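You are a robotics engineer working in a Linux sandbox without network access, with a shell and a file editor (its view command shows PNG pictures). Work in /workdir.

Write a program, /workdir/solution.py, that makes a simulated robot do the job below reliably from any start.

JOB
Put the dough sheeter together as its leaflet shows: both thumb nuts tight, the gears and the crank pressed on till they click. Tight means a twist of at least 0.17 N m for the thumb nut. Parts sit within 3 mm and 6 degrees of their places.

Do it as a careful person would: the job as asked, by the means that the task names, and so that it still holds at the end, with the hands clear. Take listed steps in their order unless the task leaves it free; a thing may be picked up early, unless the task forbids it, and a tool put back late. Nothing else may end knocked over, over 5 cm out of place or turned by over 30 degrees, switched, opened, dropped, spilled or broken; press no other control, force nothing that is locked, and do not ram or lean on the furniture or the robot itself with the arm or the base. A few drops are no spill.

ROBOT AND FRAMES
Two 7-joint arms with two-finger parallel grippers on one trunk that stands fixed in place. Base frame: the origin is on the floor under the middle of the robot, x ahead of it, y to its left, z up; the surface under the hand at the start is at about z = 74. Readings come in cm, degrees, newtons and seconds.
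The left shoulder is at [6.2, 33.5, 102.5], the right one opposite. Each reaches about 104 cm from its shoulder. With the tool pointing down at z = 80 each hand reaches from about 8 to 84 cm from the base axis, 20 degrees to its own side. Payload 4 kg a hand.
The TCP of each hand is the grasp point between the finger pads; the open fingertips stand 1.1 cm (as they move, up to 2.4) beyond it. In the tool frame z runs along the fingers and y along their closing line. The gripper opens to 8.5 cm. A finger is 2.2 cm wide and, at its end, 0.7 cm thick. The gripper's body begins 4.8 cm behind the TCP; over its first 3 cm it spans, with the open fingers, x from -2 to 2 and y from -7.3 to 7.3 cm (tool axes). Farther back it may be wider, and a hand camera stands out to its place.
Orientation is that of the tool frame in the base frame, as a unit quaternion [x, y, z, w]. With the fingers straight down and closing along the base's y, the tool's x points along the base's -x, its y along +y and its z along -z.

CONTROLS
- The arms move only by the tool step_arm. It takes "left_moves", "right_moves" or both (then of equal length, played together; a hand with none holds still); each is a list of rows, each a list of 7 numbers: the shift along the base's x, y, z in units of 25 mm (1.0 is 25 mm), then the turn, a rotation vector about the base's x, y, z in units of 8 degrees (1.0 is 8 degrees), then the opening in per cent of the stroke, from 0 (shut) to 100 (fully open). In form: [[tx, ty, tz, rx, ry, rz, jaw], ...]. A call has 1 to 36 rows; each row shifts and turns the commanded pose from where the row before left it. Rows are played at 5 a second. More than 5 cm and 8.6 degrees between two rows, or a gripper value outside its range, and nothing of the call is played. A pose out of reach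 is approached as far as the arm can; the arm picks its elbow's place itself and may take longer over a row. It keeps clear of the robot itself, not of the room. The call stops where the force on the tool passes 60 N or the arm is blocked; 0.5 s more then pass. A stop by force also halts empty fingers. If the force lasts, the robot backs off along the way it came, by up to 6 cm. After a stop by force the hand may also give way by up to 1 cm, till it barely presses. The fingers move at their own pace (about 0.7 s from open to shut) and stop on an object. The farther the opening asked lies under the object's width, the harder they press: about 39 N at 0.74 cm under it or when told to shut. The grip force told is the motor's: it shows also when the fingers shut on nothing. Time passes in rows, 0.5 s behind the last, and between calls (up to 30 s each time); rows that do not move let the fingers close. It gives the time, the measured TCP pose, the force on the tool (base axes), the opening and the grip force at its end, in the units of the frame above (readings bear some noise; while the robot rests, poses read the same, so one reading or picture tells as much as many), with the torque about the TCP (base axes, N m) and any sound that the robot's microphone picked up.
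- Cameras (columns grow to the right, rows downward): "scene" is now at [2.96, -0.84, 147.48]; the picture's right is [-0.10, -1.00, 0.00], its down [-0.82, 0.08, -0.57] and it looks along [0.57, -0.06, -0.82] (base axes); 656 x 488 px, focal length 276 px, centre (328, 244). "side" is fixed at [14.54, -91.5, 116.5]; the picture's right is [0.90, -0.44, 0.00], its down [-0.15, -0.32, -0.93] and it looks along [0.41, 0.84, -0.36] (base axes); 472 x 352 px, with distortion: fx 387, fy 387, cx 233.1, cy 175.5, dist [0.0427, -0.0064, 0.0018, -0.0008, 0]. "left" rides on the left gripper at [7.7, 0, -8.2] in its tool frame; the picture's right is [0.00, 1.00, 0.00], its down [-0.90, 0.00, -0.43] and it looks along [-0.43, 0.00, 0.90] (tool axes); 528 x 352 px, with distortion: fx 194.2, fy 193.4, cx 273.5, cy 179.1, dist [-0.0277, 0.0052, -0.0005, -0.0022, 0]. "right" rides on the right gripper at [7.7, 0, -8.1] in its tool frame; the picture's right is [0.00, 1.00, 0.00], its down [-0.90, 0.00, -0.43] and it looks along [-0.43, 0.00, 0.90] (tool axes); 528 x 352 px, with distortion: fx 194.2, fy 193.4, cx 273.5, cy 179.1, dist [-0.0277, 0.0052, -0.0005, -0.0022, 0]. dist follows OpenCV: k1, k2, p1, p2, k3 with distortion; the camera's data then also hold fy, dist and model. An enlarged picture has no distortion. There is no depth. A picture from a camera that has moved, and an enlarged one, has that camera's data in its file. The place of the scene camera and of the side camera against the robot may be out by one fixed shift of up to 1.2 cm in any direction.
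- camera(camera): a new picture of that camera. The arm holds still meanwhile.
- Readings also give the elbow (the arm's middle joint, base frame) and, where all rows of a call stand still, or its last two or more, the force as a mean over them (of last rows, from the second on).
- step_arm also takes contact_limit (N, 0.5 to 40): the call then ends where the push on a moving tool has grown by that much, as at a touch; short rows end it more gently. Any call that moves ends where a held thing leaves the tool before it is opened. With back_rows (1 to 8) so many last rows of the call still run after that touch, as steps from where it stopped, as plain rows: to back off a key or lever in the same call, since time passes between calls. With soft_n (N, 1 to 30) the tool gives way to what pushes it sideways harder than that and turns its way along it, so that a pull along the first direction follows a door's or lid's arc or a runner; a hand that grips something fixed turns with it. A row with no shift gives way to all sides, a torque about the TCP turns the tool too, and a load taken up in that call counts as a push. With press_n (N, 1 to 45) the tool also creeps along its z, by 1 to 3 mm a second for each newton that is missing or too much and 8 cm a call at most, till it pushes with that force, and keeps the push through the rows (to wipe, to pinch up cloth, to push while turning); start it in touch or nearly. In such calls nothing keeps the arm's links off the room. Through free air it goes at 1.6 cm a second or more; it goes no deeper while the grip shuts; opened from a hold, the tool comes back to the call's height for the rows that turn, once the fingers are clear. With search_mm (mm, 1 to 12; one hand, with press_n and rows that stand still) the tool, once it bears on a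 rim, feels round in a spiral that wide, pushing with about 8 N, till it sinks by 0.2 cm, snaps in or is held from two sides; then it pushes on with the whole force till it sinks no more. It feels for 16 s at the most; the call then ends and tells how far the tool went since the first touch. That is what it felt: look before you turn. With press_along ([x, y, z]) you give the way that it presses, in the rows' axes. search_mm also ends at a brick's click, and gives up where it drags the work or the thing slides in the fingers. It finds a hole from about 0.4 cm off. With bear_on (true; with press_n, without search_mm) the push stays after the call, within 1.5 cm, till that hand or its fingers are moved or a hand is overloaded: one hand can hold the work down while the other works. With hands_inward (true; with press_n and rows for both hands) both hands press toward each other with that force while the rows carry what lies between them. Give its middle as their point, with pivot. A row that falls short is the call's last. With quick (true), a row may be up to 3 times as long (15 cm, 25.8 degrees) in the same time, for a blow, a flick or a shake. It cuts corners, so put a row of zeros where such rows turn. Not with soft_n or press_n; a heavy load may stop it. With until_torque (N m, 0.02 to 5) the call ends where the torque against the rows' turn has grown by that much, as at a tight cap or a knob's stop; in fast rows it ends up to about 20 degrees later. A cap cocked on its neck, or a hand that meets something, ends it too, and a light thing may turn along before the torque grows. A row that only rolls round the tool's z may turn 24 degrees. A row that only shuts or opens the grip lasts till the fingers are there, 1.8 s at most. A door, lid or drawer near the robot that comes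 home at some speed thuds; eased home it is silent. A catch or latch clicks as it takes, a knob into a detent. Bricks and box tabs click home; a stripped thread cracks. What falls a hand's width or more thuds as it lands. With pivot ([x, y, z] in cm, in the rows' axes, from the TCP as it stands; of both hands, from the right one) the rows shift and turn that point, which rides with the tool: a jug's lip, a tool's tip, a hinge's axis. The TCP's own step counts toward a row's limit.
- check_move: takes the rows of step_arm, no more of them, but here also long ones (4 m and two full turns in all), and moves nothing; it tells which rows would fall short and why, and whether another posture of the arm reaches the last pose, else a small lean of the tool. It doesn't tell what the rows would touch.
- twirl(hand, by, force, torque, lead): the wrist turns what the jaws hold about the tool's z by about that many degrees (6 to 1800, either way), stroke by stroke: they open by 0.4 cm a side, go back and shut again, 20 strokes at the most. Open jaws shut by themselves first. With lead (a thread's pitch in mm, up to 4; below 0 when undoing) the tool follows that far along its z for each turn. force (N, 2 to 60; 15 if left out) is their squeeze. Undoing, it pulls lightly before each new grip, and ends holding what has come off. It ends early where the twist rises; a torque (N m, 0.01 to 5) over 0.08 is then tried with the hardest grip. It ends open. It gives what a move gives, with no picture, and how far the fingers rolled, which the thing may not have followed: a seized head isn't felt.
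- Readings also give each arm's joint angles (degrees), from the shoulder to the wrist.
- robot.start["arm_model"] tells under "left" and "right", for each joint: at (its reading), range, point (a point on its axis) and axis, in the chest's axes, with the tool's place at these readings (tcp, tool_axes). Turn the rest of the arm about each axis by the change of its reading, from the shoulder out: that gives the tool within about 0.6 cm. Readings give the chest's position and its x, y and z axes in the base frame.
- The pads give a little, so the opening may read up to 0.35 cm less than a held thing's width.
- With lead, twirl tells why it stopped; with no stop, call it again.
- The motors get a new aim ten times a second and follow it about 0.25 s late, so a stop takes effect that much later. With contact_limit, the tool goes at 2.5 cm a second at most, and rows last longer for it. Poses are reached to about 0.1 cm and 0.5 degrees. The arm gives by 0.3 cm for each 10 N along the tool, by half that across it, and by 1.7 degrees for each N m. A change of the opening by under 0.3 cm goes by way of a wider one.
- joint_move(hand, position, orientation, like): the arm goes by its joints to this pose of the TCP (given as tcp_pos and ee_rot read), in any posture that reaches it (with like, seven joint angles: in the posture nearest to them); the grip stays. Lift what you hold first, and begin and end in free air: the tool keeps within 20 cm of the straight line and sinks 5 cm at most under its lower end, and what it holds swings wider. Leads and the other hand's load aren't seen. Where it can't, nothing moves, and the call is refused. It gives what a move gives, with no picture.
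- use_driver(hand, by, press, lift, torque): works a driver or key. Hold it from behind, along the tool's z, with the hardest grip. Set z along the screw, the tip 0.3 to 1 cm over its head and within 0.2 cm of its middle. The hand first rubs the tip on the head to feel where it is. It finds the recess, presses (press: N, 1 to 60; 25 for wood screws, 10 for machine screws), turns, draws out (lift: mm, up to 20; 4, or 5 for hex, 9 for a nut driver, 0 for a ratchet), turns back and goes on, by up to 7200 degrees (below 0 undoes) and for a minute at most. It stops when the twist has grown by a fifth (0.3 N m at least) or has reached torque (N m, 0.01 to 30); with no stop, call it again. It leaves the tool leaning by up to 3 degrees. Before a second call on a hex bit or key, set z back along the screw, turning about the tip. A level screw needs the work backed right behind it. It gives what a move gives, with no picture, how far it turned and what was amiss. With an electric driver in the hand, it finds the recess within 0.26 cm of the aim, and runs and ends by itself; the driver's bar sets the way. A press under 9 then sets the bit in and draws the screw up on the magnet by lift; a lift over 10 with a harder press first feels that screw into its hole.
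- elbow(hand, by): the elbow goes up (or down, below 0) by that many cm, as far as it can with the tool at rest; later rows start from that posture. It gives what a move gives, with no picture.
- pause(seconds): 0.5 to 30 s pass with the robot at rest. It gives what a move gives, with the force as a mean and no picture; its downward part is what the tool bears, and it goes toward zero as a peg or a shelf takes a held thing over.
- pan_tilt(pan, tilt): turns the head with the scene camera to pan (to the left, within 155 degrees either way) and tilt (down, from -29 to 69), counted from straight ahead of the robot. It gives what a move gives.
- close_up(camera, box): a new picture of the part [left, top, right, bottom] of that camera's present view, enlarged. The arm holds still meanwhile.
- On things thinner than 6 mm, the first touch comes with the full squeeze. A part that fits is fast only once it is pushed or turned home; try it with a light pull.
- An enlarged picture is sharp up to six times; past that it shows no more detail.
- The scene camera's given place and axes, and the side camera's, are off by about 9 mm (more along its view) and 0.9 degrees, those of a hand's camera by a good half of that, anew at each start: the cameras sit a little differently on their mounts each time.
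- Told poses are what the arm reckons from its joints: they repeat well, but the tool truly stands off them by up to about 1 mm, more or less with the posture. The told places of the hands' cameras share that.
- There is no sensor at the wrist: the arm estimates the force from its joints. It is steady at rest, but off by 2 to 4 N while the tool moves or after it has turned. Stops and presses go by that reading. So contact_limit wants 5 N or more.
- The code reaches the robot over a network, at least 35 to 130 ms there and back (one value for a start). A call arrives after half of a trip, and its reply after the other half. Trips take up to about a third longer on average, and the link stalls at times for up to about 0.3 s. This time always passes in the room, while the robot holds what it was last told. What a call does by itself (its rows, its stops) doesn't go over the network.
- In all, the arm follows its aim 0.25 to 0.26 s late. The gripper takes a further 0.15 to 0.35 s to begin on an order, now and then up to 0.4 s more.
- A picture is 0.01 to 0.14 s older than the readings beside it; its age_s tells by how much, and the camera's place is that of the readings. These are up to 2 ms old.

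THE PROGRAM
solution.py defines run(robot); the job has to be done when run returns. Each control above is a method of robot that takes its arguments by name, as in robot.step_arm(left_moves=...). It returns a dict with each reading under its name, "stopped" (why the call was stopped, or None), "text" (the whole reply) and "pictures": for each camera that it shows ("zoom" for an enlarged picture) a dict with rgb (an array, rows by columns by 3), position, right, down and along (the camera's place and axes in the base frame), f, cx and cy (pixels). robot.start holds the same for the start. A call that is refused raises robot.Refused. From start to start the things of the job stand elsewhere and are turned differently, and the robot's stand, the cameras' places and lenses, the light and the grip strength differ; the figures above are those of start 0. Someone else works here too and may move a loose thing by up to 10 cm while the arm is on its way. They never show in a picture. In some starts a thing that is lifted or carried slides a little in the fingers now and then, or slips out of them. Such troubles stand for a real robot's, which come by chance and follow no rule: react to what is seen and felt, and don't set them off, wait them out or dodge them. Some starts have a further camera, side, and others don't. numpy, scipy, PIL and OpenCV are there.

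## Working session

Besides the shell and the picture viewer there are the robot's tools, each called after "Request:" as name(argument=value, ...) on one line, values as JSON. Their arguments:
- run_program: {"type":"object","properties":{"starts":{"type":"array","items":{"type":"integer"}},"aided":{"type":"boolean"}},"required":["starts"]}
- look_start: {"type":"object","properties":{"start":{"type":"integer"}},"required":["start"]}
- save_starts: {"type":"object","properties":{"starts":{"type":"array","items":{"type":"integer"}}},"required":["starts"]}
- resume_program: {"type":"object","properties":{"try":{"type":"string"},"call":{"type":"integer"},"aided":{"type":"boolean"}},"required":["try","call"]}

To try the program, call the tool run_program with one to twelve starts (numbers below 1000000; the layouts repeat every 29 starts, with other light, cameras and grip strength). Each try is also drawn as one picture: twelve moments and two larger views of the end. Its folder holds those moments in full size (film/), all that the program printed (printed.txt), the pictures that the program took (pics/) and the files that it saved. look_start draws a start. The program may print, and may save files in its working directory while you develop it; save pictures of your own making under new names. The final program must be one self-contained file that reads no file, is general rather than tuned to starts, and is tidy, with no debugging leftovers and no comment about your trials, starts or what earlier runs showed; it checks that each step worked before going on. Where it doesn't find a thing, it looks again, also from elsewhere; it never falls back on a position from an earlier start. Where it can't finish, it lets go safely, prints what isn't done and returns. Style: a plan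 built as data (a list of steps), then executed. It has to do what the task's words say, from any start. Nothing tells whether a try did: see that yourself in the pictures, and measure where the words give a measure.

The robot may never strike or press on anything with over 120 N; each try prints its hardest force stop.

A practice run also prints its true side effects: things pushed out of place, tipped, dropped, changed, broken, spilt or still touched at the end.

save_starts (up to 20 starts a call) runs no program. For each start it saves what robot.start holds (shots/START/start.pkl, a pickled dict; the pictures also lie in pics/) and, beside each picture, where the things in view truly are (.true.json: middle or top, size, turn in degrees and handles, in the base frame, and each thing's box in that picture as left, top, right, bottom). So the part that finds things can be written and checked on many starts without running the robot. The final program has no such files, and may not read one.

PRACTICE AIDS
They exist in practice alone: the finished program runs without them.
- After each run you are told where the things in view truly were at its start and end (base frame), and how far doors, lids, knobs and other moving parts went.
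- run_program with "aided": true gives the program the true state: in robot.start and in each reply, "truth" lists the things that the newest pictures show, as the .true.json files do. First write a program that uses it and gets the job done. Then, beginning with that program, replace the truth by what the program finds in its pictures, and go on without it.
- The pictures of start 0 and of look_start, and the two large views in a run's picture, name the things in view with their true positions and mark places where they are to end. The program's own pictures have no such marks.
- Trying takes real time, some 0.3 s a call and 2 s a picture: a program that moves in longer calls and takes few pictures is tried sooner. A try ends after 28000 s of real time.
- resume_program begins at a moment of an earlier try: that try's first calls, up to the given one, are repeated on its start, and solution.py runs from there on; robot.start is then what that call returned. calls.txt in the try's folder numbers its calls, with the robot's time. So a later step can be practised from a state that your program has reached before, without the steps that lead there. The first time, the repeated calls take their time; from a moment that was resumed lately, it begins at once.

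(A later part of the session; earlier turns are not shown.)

```bash
cd /workdir && cat src/40_find.py src/60_route.py
```

```text
# ---------------------------------------------------------------------------
# Searching a picture for a thing
# ---------------------------------------------------------------------------

DIRECTIONS = 8


def colour_masks(view):
    """Masks by colour name, with the picture's commonest tone taken as grey."""
    rgb = cv2.GaussianBlur(view.rgb, (0, 0), 1).astype(np.float32) + 4
    r, g, b = np.moveaxis(rgb / np.median(rgb[::4, ::4], (0, 1)), 2, 0)
    dark = (r < 0.65) & (g < 0.65) & (b < 0.75)
    return {"red": (r > 1.65 * g) & (r * b > 1.2 * g * g),
            "green": (g > 1.4 * r) & (g > 1.2 * b),
            "teal": (g > 1.4 * r) & (g < 1.2 * b) & (b < 1.35 * g),
            "blue": (b > 1.8 * r) & (b > 1.35 * g),
            "yellow": (r > 1.5 * b) & (g > 1.2 * b) & (r > 0.9 * g),
            "black": dark & (r < 1.5 * b + 0.08) & (g < 1.3 * r) & (b < 1.6 * r),
            "cream": (g > 1.1) | (g > 1.12 * b) & (r > 0.9 * g) & (r < 1.3 * g),
            None: np.ones(r.shape, bool)}


def edge_maps(view):
    """How plainly an edge runs through each pixel, for each direction."""
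    dx, dy = (cv2.Sobel(view.smooth, -1, *way, scale=1 / 8) for way in ((1, 0), (0, 1)))
    xx, yy, xy = (cv2.blur(np.einsum("ijk,ijk->ij", a, b), (3, 3))
                  for a, b in ((dx, dx), (dy, dy), (dx, dy)))
    power = np.hypot(xx - yy, 2 * xy) + 1e-6
    strength = 255 * view.credit * power / (power + 7.0 ** 2)
    angles = np.arange(DIRECTIONS, dtype=np.float32) * 2 * np.pi / DIRECTIONS
    agreement = (((xx - yy) * np.cos(a) + 2 * xy * np.sin(a)) / power for a in angles)
    return [(strength * np.clip(2.5 * a - 1.3, 0, 1)).astype(np.uint8) for a in agreement]


def resting(kind, up):
    """The pose in which a thing lies on the plane z = 0 with its direction up on top."""
    tipped = pose(axes=Rotation.align_vectors([Z], [unit(up)])[0].as_matrix())
    lowest = apply(tipped, kind.shape.vertices)[:, 2].min()
    return shift(*-apply(tipped, kind.shape.middle)[:2], -lowest) @ tipped


def flattened(kind, where):
    """The nearest pose in which the thing can lie still, and whether that is its usual way."""
    ups = np.array([[symmetry[:3, :3] @ unit(up) for symmetry in kind.symmetries] for up in kind.ups])
    way, which = np.unravel_index((ups @ where[2, :3]).argmax(), ups.shape[:2])
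    tip = Rotation.align_vectors([Z], [where[:3, :3] @ ups[way, which]])[0].as_rotvec(degrees=True)
    return turn_about(apply(where, kind.shape.middle), tip) @ where, way == 0


@functools.cache
def askew(kind):
    """A kind like this one that may lie any way up, as it does when it leans on something."""
    ups = []
    for up in unit(np.random.default_rng(0).normal(size=(1500, 3))):
        twins = np.array(kind.symmetries)[:, :3, :3] @ up
        if not ups or (twins @ np.transpose(ups)).max() < 0.95:
            ups.append(up)
    return replace(kind, ups=ups, wobble=10)


def turned_over(kind, where):
    """Other ways of lying on the same spot, a quarter or a half turn away."""
    for axis, angle in itertools.product((X, Y, Z), (90, 180, 270)):
        turned = where @ turn_about(kind.shape.middle, angle * axis)
        if distance(turned, flattened(kind, turned)[0])[1] < 5:
            yield shift(z=max(TABLE, lowest(kind.shape, where)) - lowest(kind.shape, turned)) @ turned


def yaws(kind, up, step):
    """The turns about the vertical that make a difference to a thing lying that way."""
    swing = kind.swing / sum(unit(up) @ s[:3, :3] @ unit(up) > 0.999 for s in kind.symmetries)
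    return [turn(Z * a) for a in np.linspace(-swing / 2, swing / 2, math.ceil(swing / step), False)]


def slack(shape):
    """How coarsely a shape is looked for."""
    return max(0.25, 0.14 * shape.radius ** 0.5)


@functools.cache
def paint_marks(kind):
    """Points spread through the coloured part of a thing."""
    painted = Shape([], bulk=kind.shape.solids[:kind.painted])
    points = np.random.default_rng(0).uniform(*painted.corners[[0, -1]], (20000, 3))
    return points[painted.clearance(points, 0.1) < -0.08][:24]


@functools.cache
def sketch(shape, eye):
    """A few of the edge points that show from about there."""
    which = shape.edges_seen(np.array(eye))
    return which[np.linspace(0, len(which) - 1, 50 + 2 * len(shape.solids)).astype(int)]


def best_first(entries):
    return sorted(entries, key=lambda entry: -entry[0])


class Search:
    """Finds things in one view, given the things that are known to be there."""

    def __init__(self, view):
        self.view, self.masks, self.edges = view, colour_masks(view), edge_maps(view)

    def tint_map(self, kind, known):
        """Where the thing's colour shows; it counts less where a known thing accounts for it."""
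        weights = np.ones(self.masks[None].shape, np.float32)
        for thing in known:
            if kind.colour in (None, thing.kind.colour):
                for solid in thing.kind.shape.solids[:thing.kind.painted]:
                    corners = self.view.pixels(apply(thing.pose, solid)).round().astype(np.int32)
                    cv2.fillConvexPoly(weights, cv2.convexHull(corners), 0.6)
        return weights * self.masks[kind.colour]

    def widened(self, pixels):
        """The edge maps with each edge spread by so many pixels, and how much they are shrunk."""
        shrink = max(1, int(pixels / 1.5))
        disc = cv2.getStructuringElement(cv2.MORPH_ELLIPSE, (2 * round(0.8 * pixels) + 1,) * 2)
        maps = np.array([cv2.GaussianBlur(cv2.dilate(layer, disc)[::shrink, ::shrink], (0, 0),
                                          0.5 * pixels / shrink) for layer in self.edges])
        maps[:, [0, -1]] = 0
        return maps, shrink

    def slide(self, maps, layers, points, offsets, shrink=1):
        """The maps' mean under the points, for each shift of them."""
        projection = (self.view.projection / [[shrink], [shrink], [1]]).astype(np.float32)
        start = (points @ projection[:, :3].T + projection[:, 3]).astype(np.float32)
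        moves = (offsets @ projection[:, :3].T).astype(np.float32)
        u, v, depth = (np.add.outer(moves[:, k], start[:, k]) for k in range(3))
        rows = np.clip(v / depth, 0, maps.shape[1] - 1) + np.float32(layers * maps.shape[1])
        return cv2.remap(maps.reshape(-1, maps.shape[2]), u / depth, rows, cv2.INTER_NEAREST).mean(1)

    def guesses(self, kind, tints, screens, low, high, levels):
        """Slide the thing's outline over the region in each way it can lie; best poses first."""
        view, shape, eye = self.view, kind.shape, self.view.pose[:3, 3]
        away = np.linalg.norm(np.r_[(low + high) / 2, TABLE] - eye)
        maps, shrink = self.widened(slack(shape) * view.focal / away)
        counts = np.ceil((high - low) / min(40 * slack(shape), away / 3)).astype(int)
        cells = grid(*[np.linspace(a, b, 2 * n + 1)[1::2] for a, b, n in zip(low, high, counts)],
                     TABLE + np.array(levels))
        offsets = grid(*[np.arange(-side / 2, side / 2, 1.4 * slack(shape))
                         for side in (high - low) / counts], [0])
        found, marks, coarse = [], paint_marks(kind)[:12], 2.0 ** round(math.log2(away / 7))
        for up, cell in itertools.product(kind.ups, cells):
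            rest = resting(kind, up)
            middle = cell + apply(rest, marks)[:, 2].mean() * Z
            if self.slide(tints[None], 0, middle[None], 1.4 * offsets).sum() < 5:
                continue
            free = offsets[~screened(eye, middle + offsets, screens)]
            for yaw in yaws(kind, up, np.degrees(2.2 * slack(shape) / shape.radius)) if len(free) else ():
                where = pose(cell) @ yaw @ rest
                tint = self.slide(tints[None], 0, apply(where, marks), free)
                places, tint = free[tint > 0.55], tint[tint > 0.55]
                if len(places):
                    which = sketch(shape, tuple(np.round(apply(inverse(where), eye) / coarse) * coarse))
                    points = apply(where, shape.points[which])
                    ends = view.pixels(np.array([points, points + shape.pieces[which] @ where[:3, :3].T]))
                    across = np.arctan2(*((ends[1] - ends[0]) * [1, -1]).T)
                    layers = np.round(across / np.pi * DIRECTIONS) % DIRECTIONS
                    merits = tint * self.slide(maps, layers, points, places, shrink)
                    found.append((merits.max(), pose(places[merits.argmax()]) @ where))
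        return [where for _, where in best_first(found)]

    def judge(self, kind, where, tints, screens):
        """Fit a guess to the picture; gives its merit and its fitted pose."""
        view, shape = self.view, kind.shape
        middle = apply(where, shape.middle)
        belief = Belief(pose(middle), (2, 2, slack(shape) * kind.wobble ** 0.5, kind.wobble, kind.wobble, 15))
        sighting = Sighting(view, shape, [belief, Belief(pose(-middle) @ where)], screens)
        share = fit([sighting], [belief], (1.6 * slack(shape), 0.8 * slack(shape), 0.12))
        if kind.grips:
            share -= 0.1 * sighting.unexplained() / max(sighting.lengths.sum(), 1)
            share *= 1 if flattened(kind, sighting.placed())[1] else 0.95
        marks = apply(sighting.placed(), paint_marks(kind))
        shown = ~screened(view.pose[:3, 3], marks, sighting.screens) & view.contains(view.pixels(marks))
        tint = self.slide(tints[None], 0, marks[shown], np.zeros((1, 3)))[0] if shown.any() else 0
        return share * min(1, tint + 0.15) ** 2 * min(1, shown.mean() + 0.3), sighting.placed()

    def candidates(self, kind, known, low, high, count=1, levels=(0,)):
        """Poses that so many more things of a kind may have in a region, as (merit, pose), best first."""
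        tints = self.tint_map(kind, known)
        screens = [(thing.kind.shape, thing.pose, 0.03) for thing in known]
        judged, tried = [], []
        for where in self.guesses(kind, tints, screens + self.view.screens,
                                  np.array(low), np.array(high), levels):
            middle = apply(where, kind.shape.middle)
            alike = [up @ where[2, :3] > 0.99 for place, up in tried
                     if np.linalg.norm(place - middle) < 1 + kind.shape.radius / 2]
            if sum(alike) < 4:
                tried.append((middle, where[2, :3]))
                judged.append(self.judge(kind, where, tints, screens))
            if len(judged) >= 6 + (3 + 3 * len(kind.ups)) * count:
                break
        for _, where in best_first(judged)[:count + 1] if kind.swing == 360 else ():
            for pivot in (where[:3, 3], apply(where, kind.shape.middle)):
                judged.append(self.judge(kind, turn_about(pivot, 180 * Z) @ where, tints, screens))
        for _, where in best_first(judged)[:count] if len(kind.ups) > 1 else ():
            judged += [self.judge(kind, other, tints, screens) for other in turned_over(kind, where)]
        for (_, where), way in itertools.product(best_first(judged)[:count], (X, -X, Y, -Y)):
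            judged.append(self.judge(kind, pose(2.5 * slack(kind.shape) * way) @ where, tints, screens))
        for thing in known:
            for home in HOMES.get((kind, thing.kind), ()):
                merit, where = self.judge(kind, thing.pose @ home, tints, screens)
                judged.append((merit + 0.2 * (merit > 0.1), where))
        return ((merit, where) for merit, where in best_first(judged) if possible(Thing(kind, where), known))

    def find(self, kind, known, low, high, count=1, levels=(0,)):
        """The likeliest places of so many more things of a kind, as (merit, pose), best first."""
        found = []
        for merit, where in self.candidates(kind, known, low, high, count, levels):
            if not any(overlap(Thing(kind, where), Thing(kind, other)) for _, other in found):
                found.append((merit, where))
            if len(found) == count:
                break
        return found


def footing(shape, where, others):
    """How far a shape is from resting on the table or on other things; below zero it would lie in them."""
    return min([lowest(shape, where) - TABLE] + [gap(shape, where, other, 2.0) for other in others])


def borne(thing, others):
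    """Whether a thing can lie there, if need be on something low that has not been seen."""
    height = lowest(thing.kind.shape, thing.pose) - TABLE
    return height > -1.5 and (height < 3.6 or footing(thing.kind.shape, thing.pose, others) < 0.9)


def possible(thing, others):
    return (not thing.loose or borne(thing, others)) and not any(overlap(thing, other) for other in others)


def distinct(kind, poses):
    """The poses without those that are much like an earlier one."""
    kept = []
    for where in poses:
        if all(abs(where @ np.array(kind.symmetries) - other).max((1, 2)).min() > 0.3 for other in kept):
            kept.append(where)
            yield where


def overlap(one, other):
    """Whether two things are taken to be where both can't be."""
    if one.kind is other.kind and np.linalg.norm(one.middle - other.middle) < one.kind.shape.radius / 2:
        return True
    marks = apply(inverse(other.pose) @ one.pose, paint_marks(one.kind))
    return (other.kind.shape.clearance(marks, 0.1) < 0).mean() > 0.25


# ---------------------------------------------------------------------------
# Planning how to carry a part
# ---------------------------------------------------------------------------

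CLEAR_HEIGHT = TABLE + 20.5
STAND_OFF = 8
LEAST_GAP = 0.12
STEEPEST_TILT = 76
BLOCKER_COST = 20


@dataclass
class Grasp:
    pose: np.ndarray        # of the tool, in the part's frame
    width: float
    cost: float
    play: float = 0.0       # how much farther the fingers may shut if the part turns square to them


@dataclass
class Berth:
    """Where a part is taken from or brought to: equivalent poses, and the straight way out."""
    poses: list
    way: np.ndarray = field(default_factory=lambda: 3 * Z)
    seated: bool = False    # the part is meant to touch the machine on that way
    costs: np.ndarray = 0.0
    aside: np.ndarray = None    # a step sideways after that way, past what overhangs the seat


@dataclass
class Visit:
    """How a hand calls at a berth. Both paths lead from the berth up into free air."""
    cost: float
    pose: np.ndarray = None
    opening: float = 0.0
    empty: list = None
    loaded: list = None
    blockers: list = field(default_factory=list)


@dataclass
class Route:
    cost: float
    hand: str
    grasp: Grasp
    visits: list
    second: Grasp = None    # by which the other hand is to take the part over

    @property
    def blockers(self):
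        return [thing for visit in self.visits for thing in visit.blockers]


def gap(shape, path, thing, cap=1.0):
    """The least distance, up to cap, between a thing and a shape that goes along a path."""
    other = thing.kind.shape
    path = inverse(thing.pose) @ np.asarray(path).reshape(-1, 4, 4)
    axes, places = path[:, :3, :3], path[:, None, :3, 3]
    near = shape.clearance(((other.middle - places) @ axes)[:, 0], other.radius + 2 * cap) < other.radius + cap
    if not near.any():
        return cap
    axes, places = axes[near], places[near]
    return min(other.clearance((shape.feelers @ axes.swapaxes(1, 2) + places).reshape(-1, 3), cap).min(),
               shape.clearance(((other.feelers - places) @ axes).reshape(-1, 3), cap).min())


def lowest(shape, where):
    return (shape.vertices @ where[2, :3]).min() + where[2, 3]


def between(start, end, stride=2.0, angle=8.0):
    """Poses on the straight way from start (left out) to end."""
    length, turned = distance(start, end)
    count = max(1, math.ceil(length / stride), math.ceil(turned / angle))
    return [start @ nudge(difference(start, end) * k / count) for k in range(1, count + 1)]


def beyond(path, length):
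    """The part of a path that lies at least so far from its first pose."""
    return [where for where in path if distance(path[0], where)[0] > length - 0.01]


def nearest(poses, where):
    return min(poses, key=lambda other: sum(distance(other, where)))


@functools.cache
def grasps(kind):
    found = []
    for grip, pitch in itertools.product(kind.grips, range(-180, 180, 15)):
        level = turn(90 * np.cross(Y, grip.axis)) @ DOWN
        for rank, depth in enumerate(grip.depths):
            tool = pose(grip.point) @ turn(pitch * grip.axis) @ level @ shift(z=depth - fingertip(grip.width))
            if gap(hand_shape(grip.width + 0.1), tool @ shift(z=0.08), Thing(kind, np.eye(4))) > 0.02:
                found += [Grasp(tool @ flip, grip.width, grip.cost + 0.8 * rank) for flip in about(Z, 2)]
    return found


@functools.cache
def skewed_grasps(kind):
    """Grasps in which the pads do not meet the part squarely; they serve to get it out of a corner."""
    found, part = [], Thing(kind, np.eye(4))
    for grasp, skew in itertools.product(grasps(kind)[::2], 20 * np.array([X, -X, Z, -Z])):
        tool = grasp.pose @ turn_about((0, -np.sign(skew[0]) * grasp.width / 2, fingertip(grasp.width)), skew)
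        for play in (0.2, 0.6, 1.0):
            width = round(grasp.width + play, 1)
            if width < STROKE - 0.5 and gap(hand_shape(width), tool, part) > 0:
                found += [Grasp(tool @ flip, width, grasp.cost + 3, play) for flip in about(Z, 2)]
                break
    return found


def climb(hand, tool, load=None):
    """Poses that lead up into free air, leaning outward where the arm's reach asks for it."""
    path = []
    while (min(lowest(fingers_shape(2), tool), lowest(load[0], tool @ load[1]) if load else math.inf)
           < CLEAR_HEIGHT):
        tool = shift(z=2) @ tool
        outward = unit((tool[:3, 3] - apply(MIRROR[hand], SHOULDER)) * [1, 1, 0])
        for _ in range(5):
            if leeway(hand, tool) < 1:
                tool = turn_about(tool[:3, 3], 2 * np.cross(outward, Z)) @ tool
        path.append(tool)
    return path


def retreat(hand, tool):
    """Poses from the tool's own, straight back and then up into free air."""
    back = [tool] + between(tool, tool @ shift(z=-STAND_OFF), 1.4)
    return back + climb(hand, back[-1])


def strain(hand, tools):
    """The cost of holding the tool so: it rises with tilt, and near the joints' ends."""
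    tilt = np.degrees(np.arccos(np.clip(-tools[..., 2, 2], -1, 1)))
    spare, roll = leeway(hand, tools), joints_for(hand, tools)[..., 6]
    cost = (tilt / 22) ** 2 + np.maximum(1 - spare / 20, 0) ** 2 + abs(roll) / 500
    return np.where((spare > 0) & (tilt < STEEPEST_TILT), cost, np.inf)


def visit(hand, kind, grasp, where, berth, things):
    """Work out the paths to and from one pose of a berth, and what they cost."""
    tool, load, failed = where @ grasp.pose, (kind.shape, inverse(grasp.pose)), Visit(math.inf)
    openings = [round(min(grasp.width + extra, STROKE), 1) for extra in (1.5, 0.7)]
    if lowest(hand_shape(openings[1]), tool) < TABLE + 0.15:
        return failed
    things = sorted(things, key=lambda thing: np.linalg.norm(thing.middle - tool[:3, 3]) - thing.kind.shape.radius)
    if any(not thing.loose and gap(hand_shape(openings[1]), tool, thing) < LEAST_GAP for thing in things):
        return failed
    room = [min(gap(hand_shape(opening), tool, thing) for thing in things) for opening in openings]
    opening = openings[int(room[0] < min(0.5, room[1] - 0.1))]
    empty = retreat(hand, tool)
    if not followable(hand, empty):
        return failed
    best, ways = failed, [[berth.way]]
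    if berth.seated:
        ways.append([berth.way, berth.way + berth.aside])
    elif tool[2, 2] > -0.95:
        ways += [[rise * Z - 8 * tool[:3, 2]] for rise in (4, 0)]
    for rank, way in enumerate(ways):
        loaded = [tool]
        for offset in way:
            loaded += between(loaded[-1], pose(offset) @ tool, 1.4)
        loaded += climb(hand, loaded[-1], load)
        if not followable(hand, loaded):
            continue
        carried = np.array(loaded) @ load[1]
        leaning = carried[abs(carried[:, :3, :3] - where[:3, :3]).max((1, 2)) > 1e-3]
        result, least = Visit(0.0, where, opening, empty, loaded), 1.0
        for thing in things:
            space = gap(hand_shape(opening), empty + loaded[1:], thing)
            if berth.seated and thing.seat is not None:
                hits = gap(kind.shape, leaning, thing) < 0.3 or (
                    gap(kind.shape, where, thing) > 0.5 and gap(kind.shape, carried, thing) < 0)
            elif berth.seated:
                hits = gap(kind.shape, carried, thing) < 0.3
            else:
                hits = gap(kind.shape, carried[1:], thing) < min(0, gap(kind.shape, where, thing)) - 0.15
            if space >= LEAST_GAP and not hits:
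                least = min(least, space)
            elif thing.loose:
                result.blockers.append(thing)
            else:
                break
        else:
            result.cost = 4 * (1 - least) ** 2 + BLOCKER_COST * len(result.blockers) + rank
            best = min(best, result, key=lambda option: option.cost)
            if not result.blockers:
                break
    return best


def best_route(kind, berths, things, hand_costs, choices=None, shunned=()):
    """The cheapest grasp that serves at all the berths, or None; tool poses that are shunned cost more."""
    options, choices = [], choices or grasps(kind)
    tools = [np.array(berth.poses) @ np.array([grasp.pose for grasp in choices])[:, None] for berth in berths]
    extras = [berth.costs + sum(3 * (abs(poses - tool)[..., 2:] < (0.15, 0.5)).all((-1, -2)) for tool in shunned)
              for berth, poses in zip(berths, tools)]
    for hand, hand_cost in hand_costs.items():
        strains = [strain(hand, poses) + extra for poses, extra in zip(tools, extras)]
        options += [(hand_cost + grasp.cost + sum(row.min() for row in rows), hand, grasp, rows)
                    for grasp, *rows in zip(choices, *strains)]
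    best, limit = None, math.inf
    for cost, hand, grasp, rows in sorted(options, key=lambda option: option[0]):
        if cost >= limit:
            break
        visits = []
        for berth, row in zip(berths, rows):
            cost -= row.min()
            chosen = Visit(limit - cost)
            for k in np.argsort(row):
                if row[k] >= chosen.cost - 0.3:
                    break
                option = visit(hand, kind, grasp, berth.poses[k], berth, things)
                option.cost += row[k]
                chosen = min(chosen, option, key=lambda entry: entry.cost)
            if chosen.pose is None:
                break
            cost += chosen.cost
            visits.append(chosen)
        else:
            best, limit = Route(cost, hand, grasp, visits), cost - 0.3
    return best


def meeting(place, holds):
    """The pose in which both hands can hold a part at once, each by its grasp, or None."""
    left, right = (holds[hand].pose for hand in HANDS)
    one, other = left[:3, 2], right[:3, 2]
    if not -0.97 < one @ other < 0.5:
        return None
    where = pose(place, Rotation.align_vectors([-Z, Y], unit([one + other, other - one]))[0].as_matrix())
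    ways = {hand: [where @ grasp.pose @ shift(z=-back) for back in range(0, 13, 3)] for hand, grasp in holds.items()}
    shapes = [hand_shape(round(min(holds[hand].width + 2, STROKE), 1)) for hand in HANDS]
    if all(followable(hand, way) for hand, way in ways.items()) and gap(
            shapes[0], left, Thing(Kind("hand", shapes[1]), right), 1.5) >= 1.5:
        return where
    return None


def escapes(thing, frame, things):
    """Level shifts that a part is free to make and that lead no deeper into the frame, best first."""
    def room(offset):
        return min(gap(thing.kind.shape, pose(offset) @ thing.pose, other, 4.0) for other in things)

    def out(offset):
        x, y, _ = abs(apply(inverse(frame.pose), thing.middle + offset))
        return min(max(x - 6, y), 13)

    offsets = []
    for way in ((frame.pose @ bearing)[:3, 0] for bearing in about(Z, 12)):
        most = next((length for length in range(7) if room((length + 1) * way + 0.2 * Z) < -0.1), 7)
        offsets += [length * way for length in (2, 4, 7) if length <= most]
    return sorted((offset for offset in offsets if out(offset) > out(0) - 0.3),
                  key=lambda offset: -room(offset + 1.5 * Z) - out(offset))


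def shoves(thing, frame, things):
    """Ways to push a part out of a corner with shut fingers, best first, as (hand, first and last tool pose)."""
    def clear(path, obstacles):
        return all(gap(hand_shape(0), path, other) > LEAST_GAP for other in obstacles)

    leans = np.array([frame.pose @ bearing @ turn(tilt * Y) @ roll @ DOWN for tilt in (0, 25, 45, 60, 72)
                      for bearing in about(Z, 12 if tilt else 3) for roll in about(Z, 4)])
    leans[:, :3, 3] = [abs(lean[2, :2]) @ (1.1, 0.7) * Z - fingertip(0) * lean[:3, 2] for lean in leans]
    outline = (apply(thing.pose, thing.kind.shape.feelers) - thing.middle) * (1, 1, 0)
    for push, behind, hand in itertools.product(escapes(thing, frame, things), (1.4, 2.8), HANDS):
        way = unit(push)
        rear = (outline @ way)[np.linalg.norm(np.cross(outline, way), axis=1) < 1.2].min(initial=0)
        tools = pose(thing.middle + (rear - behind) * way - 0.4 * Z) @ leans
        costs = strain(hand, tools)
        for tool in tools[np.argsort(costs)[:np.isfinite(costs).sum()]]:
            if lowest(hand_shape(0), tool) > TABLE + 0.15 and clear(tool, [thing, *things]):
                end = pose(push + (behind - 1.4) * way) @ tool
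                path = retreat(hand, tool)[::-1] + between(tool, end, 1) + retreat(hand, end)
                if followable(hand, path) and clear(path, things):
                    yield hand, tool, end
```

View /workdir/view/a.png

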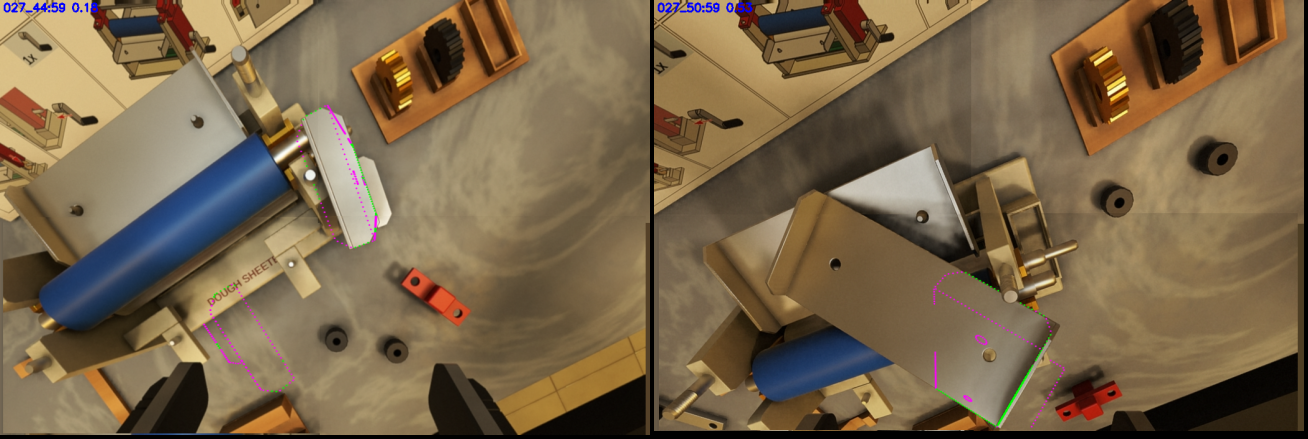

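```bash
cd /workdir && sed -n 258,300p src/75_fitter.py && cat src/20_parts.py && cat tools/sub.py && cat /tmp/t6.py
```

```text
        hand = self.hand
        length, angle = distance(hand.grasp.pose, inverse(hand.hold))
        grasp = hand.grasp if roughly or (length < 0.3 and angle < 4) else replace(hand.grasp, pose=inverse(hand.hold))
        route = best_route(hand.held.kind, [berth], self.bench.others(hand.held), {hand.name: 0}, [grasp], self.shunned)
        return route.visits[0] if route and not route.blockers else None

    def pick(self, thing, route):
        """Take a thing up. Gives False, with the hand empty, if it turns out to lie otherwise."""
        hand, visit, kind = self.use(route.hand), route.visits[-1], thing.kind
        hand.travel(visit.empty[-1], self.bench.things)
        hand.opening, hand.way_out, thing.studied = visit.opening, visit.empty, False
        hand.go(beyond(visit.empty, STAND_OFF)[::-1])
        view = hand.look(apply(thing.pose, kind.shape.corners + box(1.5, 1.5, 1.5)))
        if not self.bench.settle(view, thing):
            return False
        where = nearest([thing.pose @ symmetry for symmetry in kind.symmetries], visit.pose)
        move = where @ inverse(visit.pose)
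        length, angle = distance(visit.empty[0], move @ visit.empty[0])
        if length > 0.6 or angle > 7:
            thing.studied = True
            return False
        hand.way_out = [move @ tool for tool in visit.empty]
        goal = hand.way_out[0]
        hand.go([goal @ shift(z=-STAND_OFF)])
        hand.follow([goal], 0.5, contact_limit=TOUCH + 1)
        if distance(hand.tool, goal)[0] > 0.4:
            raise Setback(f"the fingers met something on the way to the {kind.name}")
        hand.take(thing, route.grasp, goal)
        thing.way = None
        hand.way_out = [pose((tool - visit.empty[0])[:3, 3]) @ pose(goal[:3, 3], (move @ tool)[:3, :3])
                        for tool in visit.loaded]
        hand.withdraw()
        return True

    def fetch(self, thing, routes, depth=0):
        """Take a thing up by the first of the routes(thing) that exists, clearing what is in the way."""
        for _ in range(6):
            route = next(filter(None, routes(thing)), None)
            if not thing.studied:
                self.inspect(thing, route and route.hand)
            elif route is None or (route.blockers and depth > 1):
                return None
            elif route.blockers:


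# ---------------------------------------------------------------------------
# The things on the table
# ---------------------------------------------------------------------------
# A part's axes are those of the frame once it is fitted: x along the rollers
# toward the gears, z up.

TABLE = 74.0


@dataclass
class Grip:
    """Where the pads may take a part: about a point, closing along an axis."""
    point: tuple
    axis: np.ndarray
    width: float
    depths: tuple           # how far the fingertips may go past the point, best first
    cost: float = 0.0


@dataclass(eq=False)
class Kind:
    name: str
    shape: Shape
    colour: str = None
    painted: int = None     # so many of the first solids have that colour (None: all)
    count: int = 1
    ups: tuple = (Z,)       # which of its directions may point up when it lies still
    wobble: float = 1.0     # by what angle it may be tipped from that
    symmetries: tuple = (np.eye(4),)
    grips: tuple = ()
    racked: float = 0.0     # how high its rack holds it
    phases: tuple = (np.eye(4),)    # turns that change its look, but not how it lies
    swing: float = 360      # within what angle it may be turned on the table
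    tip: Shape = None       # what tells its one end from the other
    slant: float = 0.0      # how far a camera has to look along its x to see that
    plain: float = 0.33     # how well it fits a close view at the least


@dataclass(eq=False)
class Thing:
    kind: Kind
    pose: np.ndarray
    seat: np.ndarray = None     # its pose in the frame, once it is fitted
    way: np.ndarray = None      # the way to draw it out, if it sticks short of its seat
    studied: bool = False       # it has just been seen from close by

    @property
    def middle(self):
        return apply(self.pose, self.kind.shape.middle)

    @property
    def loose(self):
        """Whether it is a part that still has to be fitted."""
        return bool(self.kind.grips) and self.seat is None


def about(axis, count):
    return [turn(axis * 360 * k / count) for k in range(count)]


def spare_grips(axis, width, *points):
    """Grips for a part that has fallen where the usual ones are of no use."""
    return [Grip(point, axis, width, (0.55,), 6) for point in points]


def frame_shape():
    def cheek(outline):
        return prism(0, (9.2, 10.4), outline)

    def flank(z):
        return np.interp(z, (1.45, 14.6), (6.1, 4.0)), z

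    prong = [cheek([(0.45, 6.5), flank(6.5), flank(6.8), (0.75, 6.8)]),
             cheek([(0.75, 6.8), flank(6.8), flank(8.2), (0.92, 8.2), (0.75, 7.8)]),
             cheek([(1.25, 8.2), flank(8.2), flank(14.6), (1.425, 14.6), (1.25, 14.2)]),
             box((4.72, 9.2), (3.32, 4.89), (7.86, 8.58)),
             box((4.72, 6.48), (4.89, 8.78), (7.86, 8.58))]
    end = mirrored(1, prong) + [cheek(both_sides([flank(1.45), flank(6.5)])),
                                box((8.2, 8.38), 1.3, (1.45, 2.2))]
    base = [rounded((-11.2, 13.6), 6.2, (0, 1.45), 0.25), box((10.6, 13.39), 3.26, (1.45, 4.0)),
            box((10.6, 10.75), 3.09, (4.0, 4.92)), box((13.21, 13.39), 3.09, (4.0, 4.92)),
            *mirrored(1, [box(8.38, (1.3, 1.46), (1.45, 2.2)),
                          box((10.6, 13.39), (3.09, 3.26), (4.0, 4.92))])]
    pins = [lathe(2, (9.8, -2.7), [(14.6, 0.39), (15.48, 0.39), (15.72, 0.25)], 16),
            lathe(2, (9.8, 2.7), [(14.6, 0.39), (17.9, 0.39)], 16),
            *mirrored(1, [lathe(2, (5.6, 6), [(8.58, 0.293), (9.4, 0.293), (9.62, 0.15)], 16)])]
    return Shape(mirrored(0, end) + base + mirrored(0, pins), spacing=0.4)


def roller_kind(name, colour, seat, collar=(), stub=(), contrast=1.0):
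    body = [lathe(0, (0, 0), [(-8.7, 1.9), (-8.6, 2), (8.6, 2), (8.7, 1.9)]),
            lathe(0, (0, 0), [(-10.8, 0.6), (-10.7, 0.7), (11.1, 0.7)], 16), *collar]
    tip = [lathe(0, (0, 0), [(11.1, seat), (12.33, seat), (12.43, seat - 0.1)], 16), *stub]
    return Kind(name, Shape(body + tip, contrast=contrast), colour, 1, symmetries=about(X, 36), racked=0.5,
                tip=Shape(tip, bulk=body),
                grips=[Grip((x, 0, 0), Y, 4.0, (1.4, 0.9), abs(x)) for x in (0.2, 2, -2)])


def gear_kind(name, colour, bore):
    """The face whose bore is chamfered goes onto the shaft first."""
    tooth = prism(0, 0.6, both_sides([(0.2, 1.98), (0.105, 2.22)]))
    solids = [lathe(0, (0, 0), [(-0.6, 2), (0.6, 2)], 40)] + [apply(way, tooth) for way in about(X, 20)]
    rims = [rim(0, (0, 0), 0.6, bore), rim(0, (0, 0), -0.6, bore + 0.15, -1)]
    return Kind(name, Shape(solids, rims, contrast=0.72), colour, ups=(Z, X, -X), symmetries=about(X, 20),
                racked=0.3, phases=about(X, 80)[:4], tip=Shape([], rims, solids), slant=0.3,
                grips=[Grip((x, 0, 0), Y, 4.44, (0.8, 0.5), cost)
                       for x, cost in ((0.45, 0), (0.7, 1), (0, 0.3), (-0.45, 0.3))]
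                + spare_grips(X, 1.2, (0, 0, 1.4)))


FRAME = Kind("frame", frame_shape(), "cream", 32)
SCRAPER = Kind(
    "scraper",
    Shape([prism(0, 8, both_sides([(1.1, 0), (1.1, 0.82), (0.38, 1.12)])),
           prism(0, 8, both_sides([(0.38, 1.12), (0.38, 2.95), (0.08, 3.6)]))], contrast=0.85),
    "green", ups=(Z, (0, 0.947, -0.32)), symmetries=about(Z, 2),
    grips=[Grip((x, 0, 2.2), Y, 0.76, (0.75, 0.35), x / 3) for x in (0, 2, 4)]
    + [Grip((x, 0.85, 0.53), Z, 1.1, (0.33,), 4) for x in (4.5, -4.5)])
STEEL_ROLLER = roller_kind("steel roller", None, 0.6, [lathe(0, (0, 0), [(-9.13, 0.94), (9.13, 0.94)], 16)],
                           [lathe(0, (0, 0), [(12.43, 0.4), (14.8, 0.4), (14.9, 0.3)], 16)], contrast=0.75)
BLUE_ROLLER = roller_kind("blue roller", "blue", 0.5)
BLOCK = Kind(
    "bearing block",
    Shape([prism(0, 1, both_sides([(1.02, 0), (1.2, 0.35), (1.2, 2.56)]))] + mirrored(1, [
        prism(0, 1, [(0.45, 2.56), (1.2, 2.56), (1.2, 2.87), (0.74, 2.87)]),
        prism(0, 1, [(0.74, 2.87), (1.2, 2.87), (1.2, 3.67), (0.92, 3.67), (0.74, 3.33)]),
        *mirrored(0, [prism(1, (1, 1.6), [(0.82, 0), (1, 0), (1, 3.67), (0.645, 3.67), (0.645, 0.35)])])])),
    "yellow", count=2, ups=(Z, X, Y, -Z), symmetries=about(Z, 2),
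    grips=[Grip((0, 0, 2.2), X, 2.0, (0.8, 0.4)), Grip((0, 0, 1.8), Y, 3.2, (0.8, 0.4, 0), 2)]
    + spare_grips(X, 2.0, (0, 1, 0.6), (0, 1, 3.1)) + spare_grips(Y, 3.2, (0.5, 0, 0.6), (0.5, 0, 3.1))
    + spare_grips(Z, 3.67, (0, 0, 1.835), (0.4, 0.9, 1.835), (-0.4, 0.9, 1.835)))
SHELF = Kind(
    "feed shelf",
    Shape([box(7.955, 3.47, (0, 0.257))]
          + mirrored(0, [prism(0, (7.955, 8.18), both_sides([(3.47, 0), (3.47, 1.23), (2.73, 2)]))]),
          [rim(2, (x, 0), z, 0.39, way) for x in (5.6, -5.6) for z, way in ((0.257, 1), (0, -1))]),
    count=2, ups=(Z, -Z), symmetries=about(Z, 2),
    grips=[Grip((8.07, y, 1.2), X, 0.23, (0.7, 0.35, 0), abs(y)) for y in (0, 0.6, -0.6, 1.2, -1.2)]
    + [Grip((x, 0, 0.13), Y, 6.94, (1,), 5 + x) for x in (1, 6)] + spare_grips(Z, 0.26, (0, 2.7, 0.13)))
CAP = Kind(
    "bearing cap",
    Shape([box(1, 3.6, (2.36, 3)), box(0.57, 1.16, (0, 2.36)), box(0.97, 0.95, (3, 4.38))],
          [rim(2, (0, y), z, 0.46, way) for y in (2.7, -2.7) for z, way in ((3, 1), (2.36, -1))]),
    "red", count=2, ups=(Z, (0, 0.695, 0.719), X, -Z, (0, 0.48, -0.88)), symmetries=about(Z, 2), racked=0.6,
    grips=[Grip((0, 0, 3.2), X, 2.0, (0.75, 0.35)), Grip((0, 0, 2.68), Y, 7.2, (0.6, 0.1, -0.2), 2),
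           Grip((0, 0, 3.95), Y, 1.9, (0.7, 0), 3)]
    + spare_grips(X, 2.0, (0, 2.8, 2.68)) + spare_grips(Z, 0.64, (0, 2.8, 2.68))
    + spare_grips(X, 1.14, (0, 0, 0.7)) + spare_grips(Y, 2.32, (0, 0, 0.7)))
TIE_BAR = Kind(
    "tie bar",
    Shape([rounded(4.5, 0.88, (0.3, 2.25), 0.42), box(10.87, 0.98, (0, 0.78))],
          [rim(2, (x, 0), z, 0.46, way) for x in (9.8, -9.8) for z, way in ((0.78, 1), (0, -1))]),
    "black", 1, ups=(Z, Y, -Z), symmetries=about(Z, 2),
    grips=[Grip((x, 0, 1.4), Y, 1.76, (0.45, 0.15), x / 2) for x in (0, 2.5)]
    + [Grip((-3.3, 0, 1.125), Z, 2.25, (0.6,), 4), Grip((-4, 0, 0.4), Y, 1.96, (0.7,), 4)]
    + spare_grips(Z, 0.78, (-6.5, 0, 0.39)) + spare_grips(Y, 1.96, (-7, 0, 0.75)))
NUT = Kind(
    "thumb nut",
    Shape([lathe(2, (0, 0), [(0.51, 1.1), (0.61, 1.2), (1.82, 1.2), (1.92, 1.1)]),
           lathe(2, (0, 0), [(0, 0.77), (0.51, 0.77)], 16)],
          [rim(2, (0, 0), 1.92, 0.43), rim(2, (0, 0), 0, 0.43, -1)]),
    "black", 1, count=2, ups=(Z, X, -Z), symmetries=about(Z, 24), plain=0.45,
    grips=[Grip((0, 0, 1.3), Y, 2.4, (0.4,)), Grip((0, 0, 0.85), Y, 2.4, (0.1,), 3),
           Grip((0, 0, 0.96), Z, 1.92, (0.55, -0.25), 6)])
BRASS_GEAR = gear_kind("brass gear", "yellow", 0.63)
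BLACK_GEAR = gear_kind("black gear", "black", 0.53)
GUARD = Kind(
    "gear guard",
    Shape([box((0.69, 0.94), 2.88, (3.9, 10.1)), box(0.94, 2.88, (10.1, 10.34)),
           rounded(0.49, 1.5, (10.11, 12.39), 0.28),
           *mirrored(1, [box((-0.94, 0.69), (2.63, 2.88), (0, 10.1)),
                         box((0.69, 0.94), (0.56, 2.88), (0, 3.9))])]),
    "red", ups=(Z, X, -X, Y),
    grips=[Grip((0.4, 0, 11.4), Y, 3.0, (0.8, 0.4)), Grip((0, 0, 11.4), X, 0.98, (0.8, 0.4), 0.5),
           Grip((0, 0, 8.5), Y, 5.76, (0.6, 0, -0.3), 2),
           *[Grip((-0.2, y, z), Y, 0.25, (0.6, 0.2), 4) for y in (2.755, -2.755) for z in (4, 7)]])
CRANK = Kind(
    "crank",
    Shape([lathe(0, (5, 0), [(2.13, 0.58), (2.65, 1), (5.38, 1), (5.65, 0.89), (5.76, 0.62)]),
           lathe(0, (0, 0), [(0, 1), (1.67, 1)]),
           prism(0, (1.67, 2.13), [(y, side * z) for side in (1, -1) for y, z in
                                   ((-0.57, 0.76), (-0.17, 0.92), (4.85, 0.92), (5.77, 0.5))])],
          [rim(0, (0, 0), 0, 0.6, -1)]),
    "black", 1, ups=(Z, -Z),
    grips=[Grip((4.1, 5, 0), Y, 2.0, (0.65, 0.3)), Grip((1.9, 2.5, 0), X, 0.46, (0.7, 0.4, 0), 3)]
    + spare_grips(Y, 2.0, (0.8, 0, 0)) + spare_grips(X, 2.13, (1.065, 0, 0))
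    + spare_grips(Z, 2.0, (0.8, 0, 0), (4.1, 5, 0)))

LEAFLET = Kind(
    "leaflet",
    Shape([apply(shift(z=0.53) @ turn(30 * Y), box((0, 0.2), 21, (0, 30)))],
          bulk=[box((0.5, 16), 21, (0, 0.5))], spacing=0.6), "cream", swing=90)
BOX_LID = Kind("box lid", Shape([box(8.6, 9.9, (0, 4.8))], bulk=[box(0.5, 4.2, (4.8, 8.2))], spacing=0.5),
               "teal", symmetries=about(Z, 2))
DIVIDERS = Kind(
    "divider rack",
    Shape([box((x - 0.2, x + 0.2), y, (0.5, 3)) for x, y in ((-4.5, 9.2), (-1.5, 9.2), (1.5, 7.5), (4.5, 7.5))],
          bulk=[box(6.3, 6.5, (0, 1.5))], spacing=0.5), "yellow")
ROLLER_RACK = Kind(
    "roller rack",
    Shape([box(5.5, 0.78, (0, 0.5))] + mirrored(0, [
        prism(0, (5.5, 7), both_sides([(3.4, 0), (1.75, 1.4)])),
        *mirrored(1, [prism(0, (5.5, 7), [(3.6, 0), (6.2, 0), (6.2, 1.4), (5.25, 1.4)])])])),
    "yellow", symmetries=about(Z, 2))
CAP_RACK = Kind("cap rack", Shape([box(1.5, 4.26, (0, 0.6))] + mirrored(0, [box((1.5, 3.26), 4.26, (0, 2.94))])),
                "yellow", symmetries=about(Z, 2))
GEAR_RACK = Kind(
    "gear rack",
    Shape([box(3.8, (-8.1, 6.93), (0, 0.34)),
           *[box(2, (y - 0.2, y + 0.2), (0.34, 1.5)) for y in (-0.85, 0.85, 3.95, 5.65)],
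           *[box(3.2, (y, y + 0.17), (0.34, 1.2)) for y in (-6.6, -4.37)],
           *mirrored(0, [box((3.03, 3.2), (-6.43, -4.37), (0.34, 1.2))])]), "yellow")

# Where one thing lies from another while the parts are in their racks.
IN_GEAR_RACK = [shift(0.1, y, 2.52) @ turn(-90 * Z) for y in (0, 4.8)]
HOMES = {(BLACK_GEAR, GEAR_RACK): IN_GEAR_RACK, (BRASS_GEAR, GEAR_RACK): IN_GEAR_RACK,
         (STEEL_ROLLER, BLUE_ROLLER): [shift(y=y) @ way for y in (7, -7) for way in about(Z, 2)],
         (ROLLER_RACK, BLUE_ROLLER): [shift(0, y, -2.5) for y in (3.5, -3.5)]}

# In the order in which they are looked for: what is found explains its part of the picture.
KINDS = [LEAFLET, BOX_LID, BLUE_ROLLER, STEEL_ROLLER, GUARD, DIVIDERS, GEAR_RACK, CAP_RACK,
         ROLLER_RACK, SCRAPER, SHELF, TIE_BAR, CAP, CRANK, BLACK_GEAR, BRASS_GEAR, BLOCK, NUT]
import glob
def sub(f,a,b,n=1):
    f=glob.glob('/workdir/src/%s*'%f)[0] if f[0].isdigit() else '/workdir/'+f
    s=open(f).read(); assert a in s,(f,a); assert n!=1 or s.count(a)==1,('many',f,a); open(f,'w').write(s.replace(a,b))
def cut(f,a,z,b):
    """replace from a up to (not including) z"""
    f=glob.glob('/workdir/src/%s*'%f)[0] if f[0].isdigit() else '/workdir/'+f
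    s=open(f).read(); assert s.count(a)==1,(f,a,s.count(a)); i=s.index(a); j=s.index(z,i+len(a)) if z else len(s); open(f,'w').write(s[:i]+b+s[j:])
import sys; sys.path.insert(0,'/workdir/tools')
import dv
from dv import *
for a in sys.argv[1:]:
    if '=' in a: exec(a,dv.__dict__)
def one(c):
    r,n=c.split(':'); b,v,a,k,tr=case(r,int(n)); kind,low,high=a[:3]; t0=time.time(); out=[]
    m=b.frame.middle[:2]; low,high=np.maximum(low,m-18),np.minimum(high,m+18)
    S=Search(b.unexplained(v)); F=S.find(askew(kind),b.things,low,high,2,b.levels(low,high)[::2]); T=[Thing(kind,w) for _,w in F]
    print(c,kind.name,len(askew(kind).ups),['%.2f %s'%(m,err(t)) for (m,_),t in zip(F,T)],'%.0fs'%(time.time()-t0),flush=True)
    im=overlay(v,b,T,c)[0]; return cv2.resize(im,None,fx=650/im.shape[1],fy=650/im.shape[1],interpolation=cv2.INTER_AREA)
import multiprocessing as mp
with mp.Pool(2) as p: pack(p.map(one,[a for a in sys.argv[1:] if ':' in a],1),'a')
```

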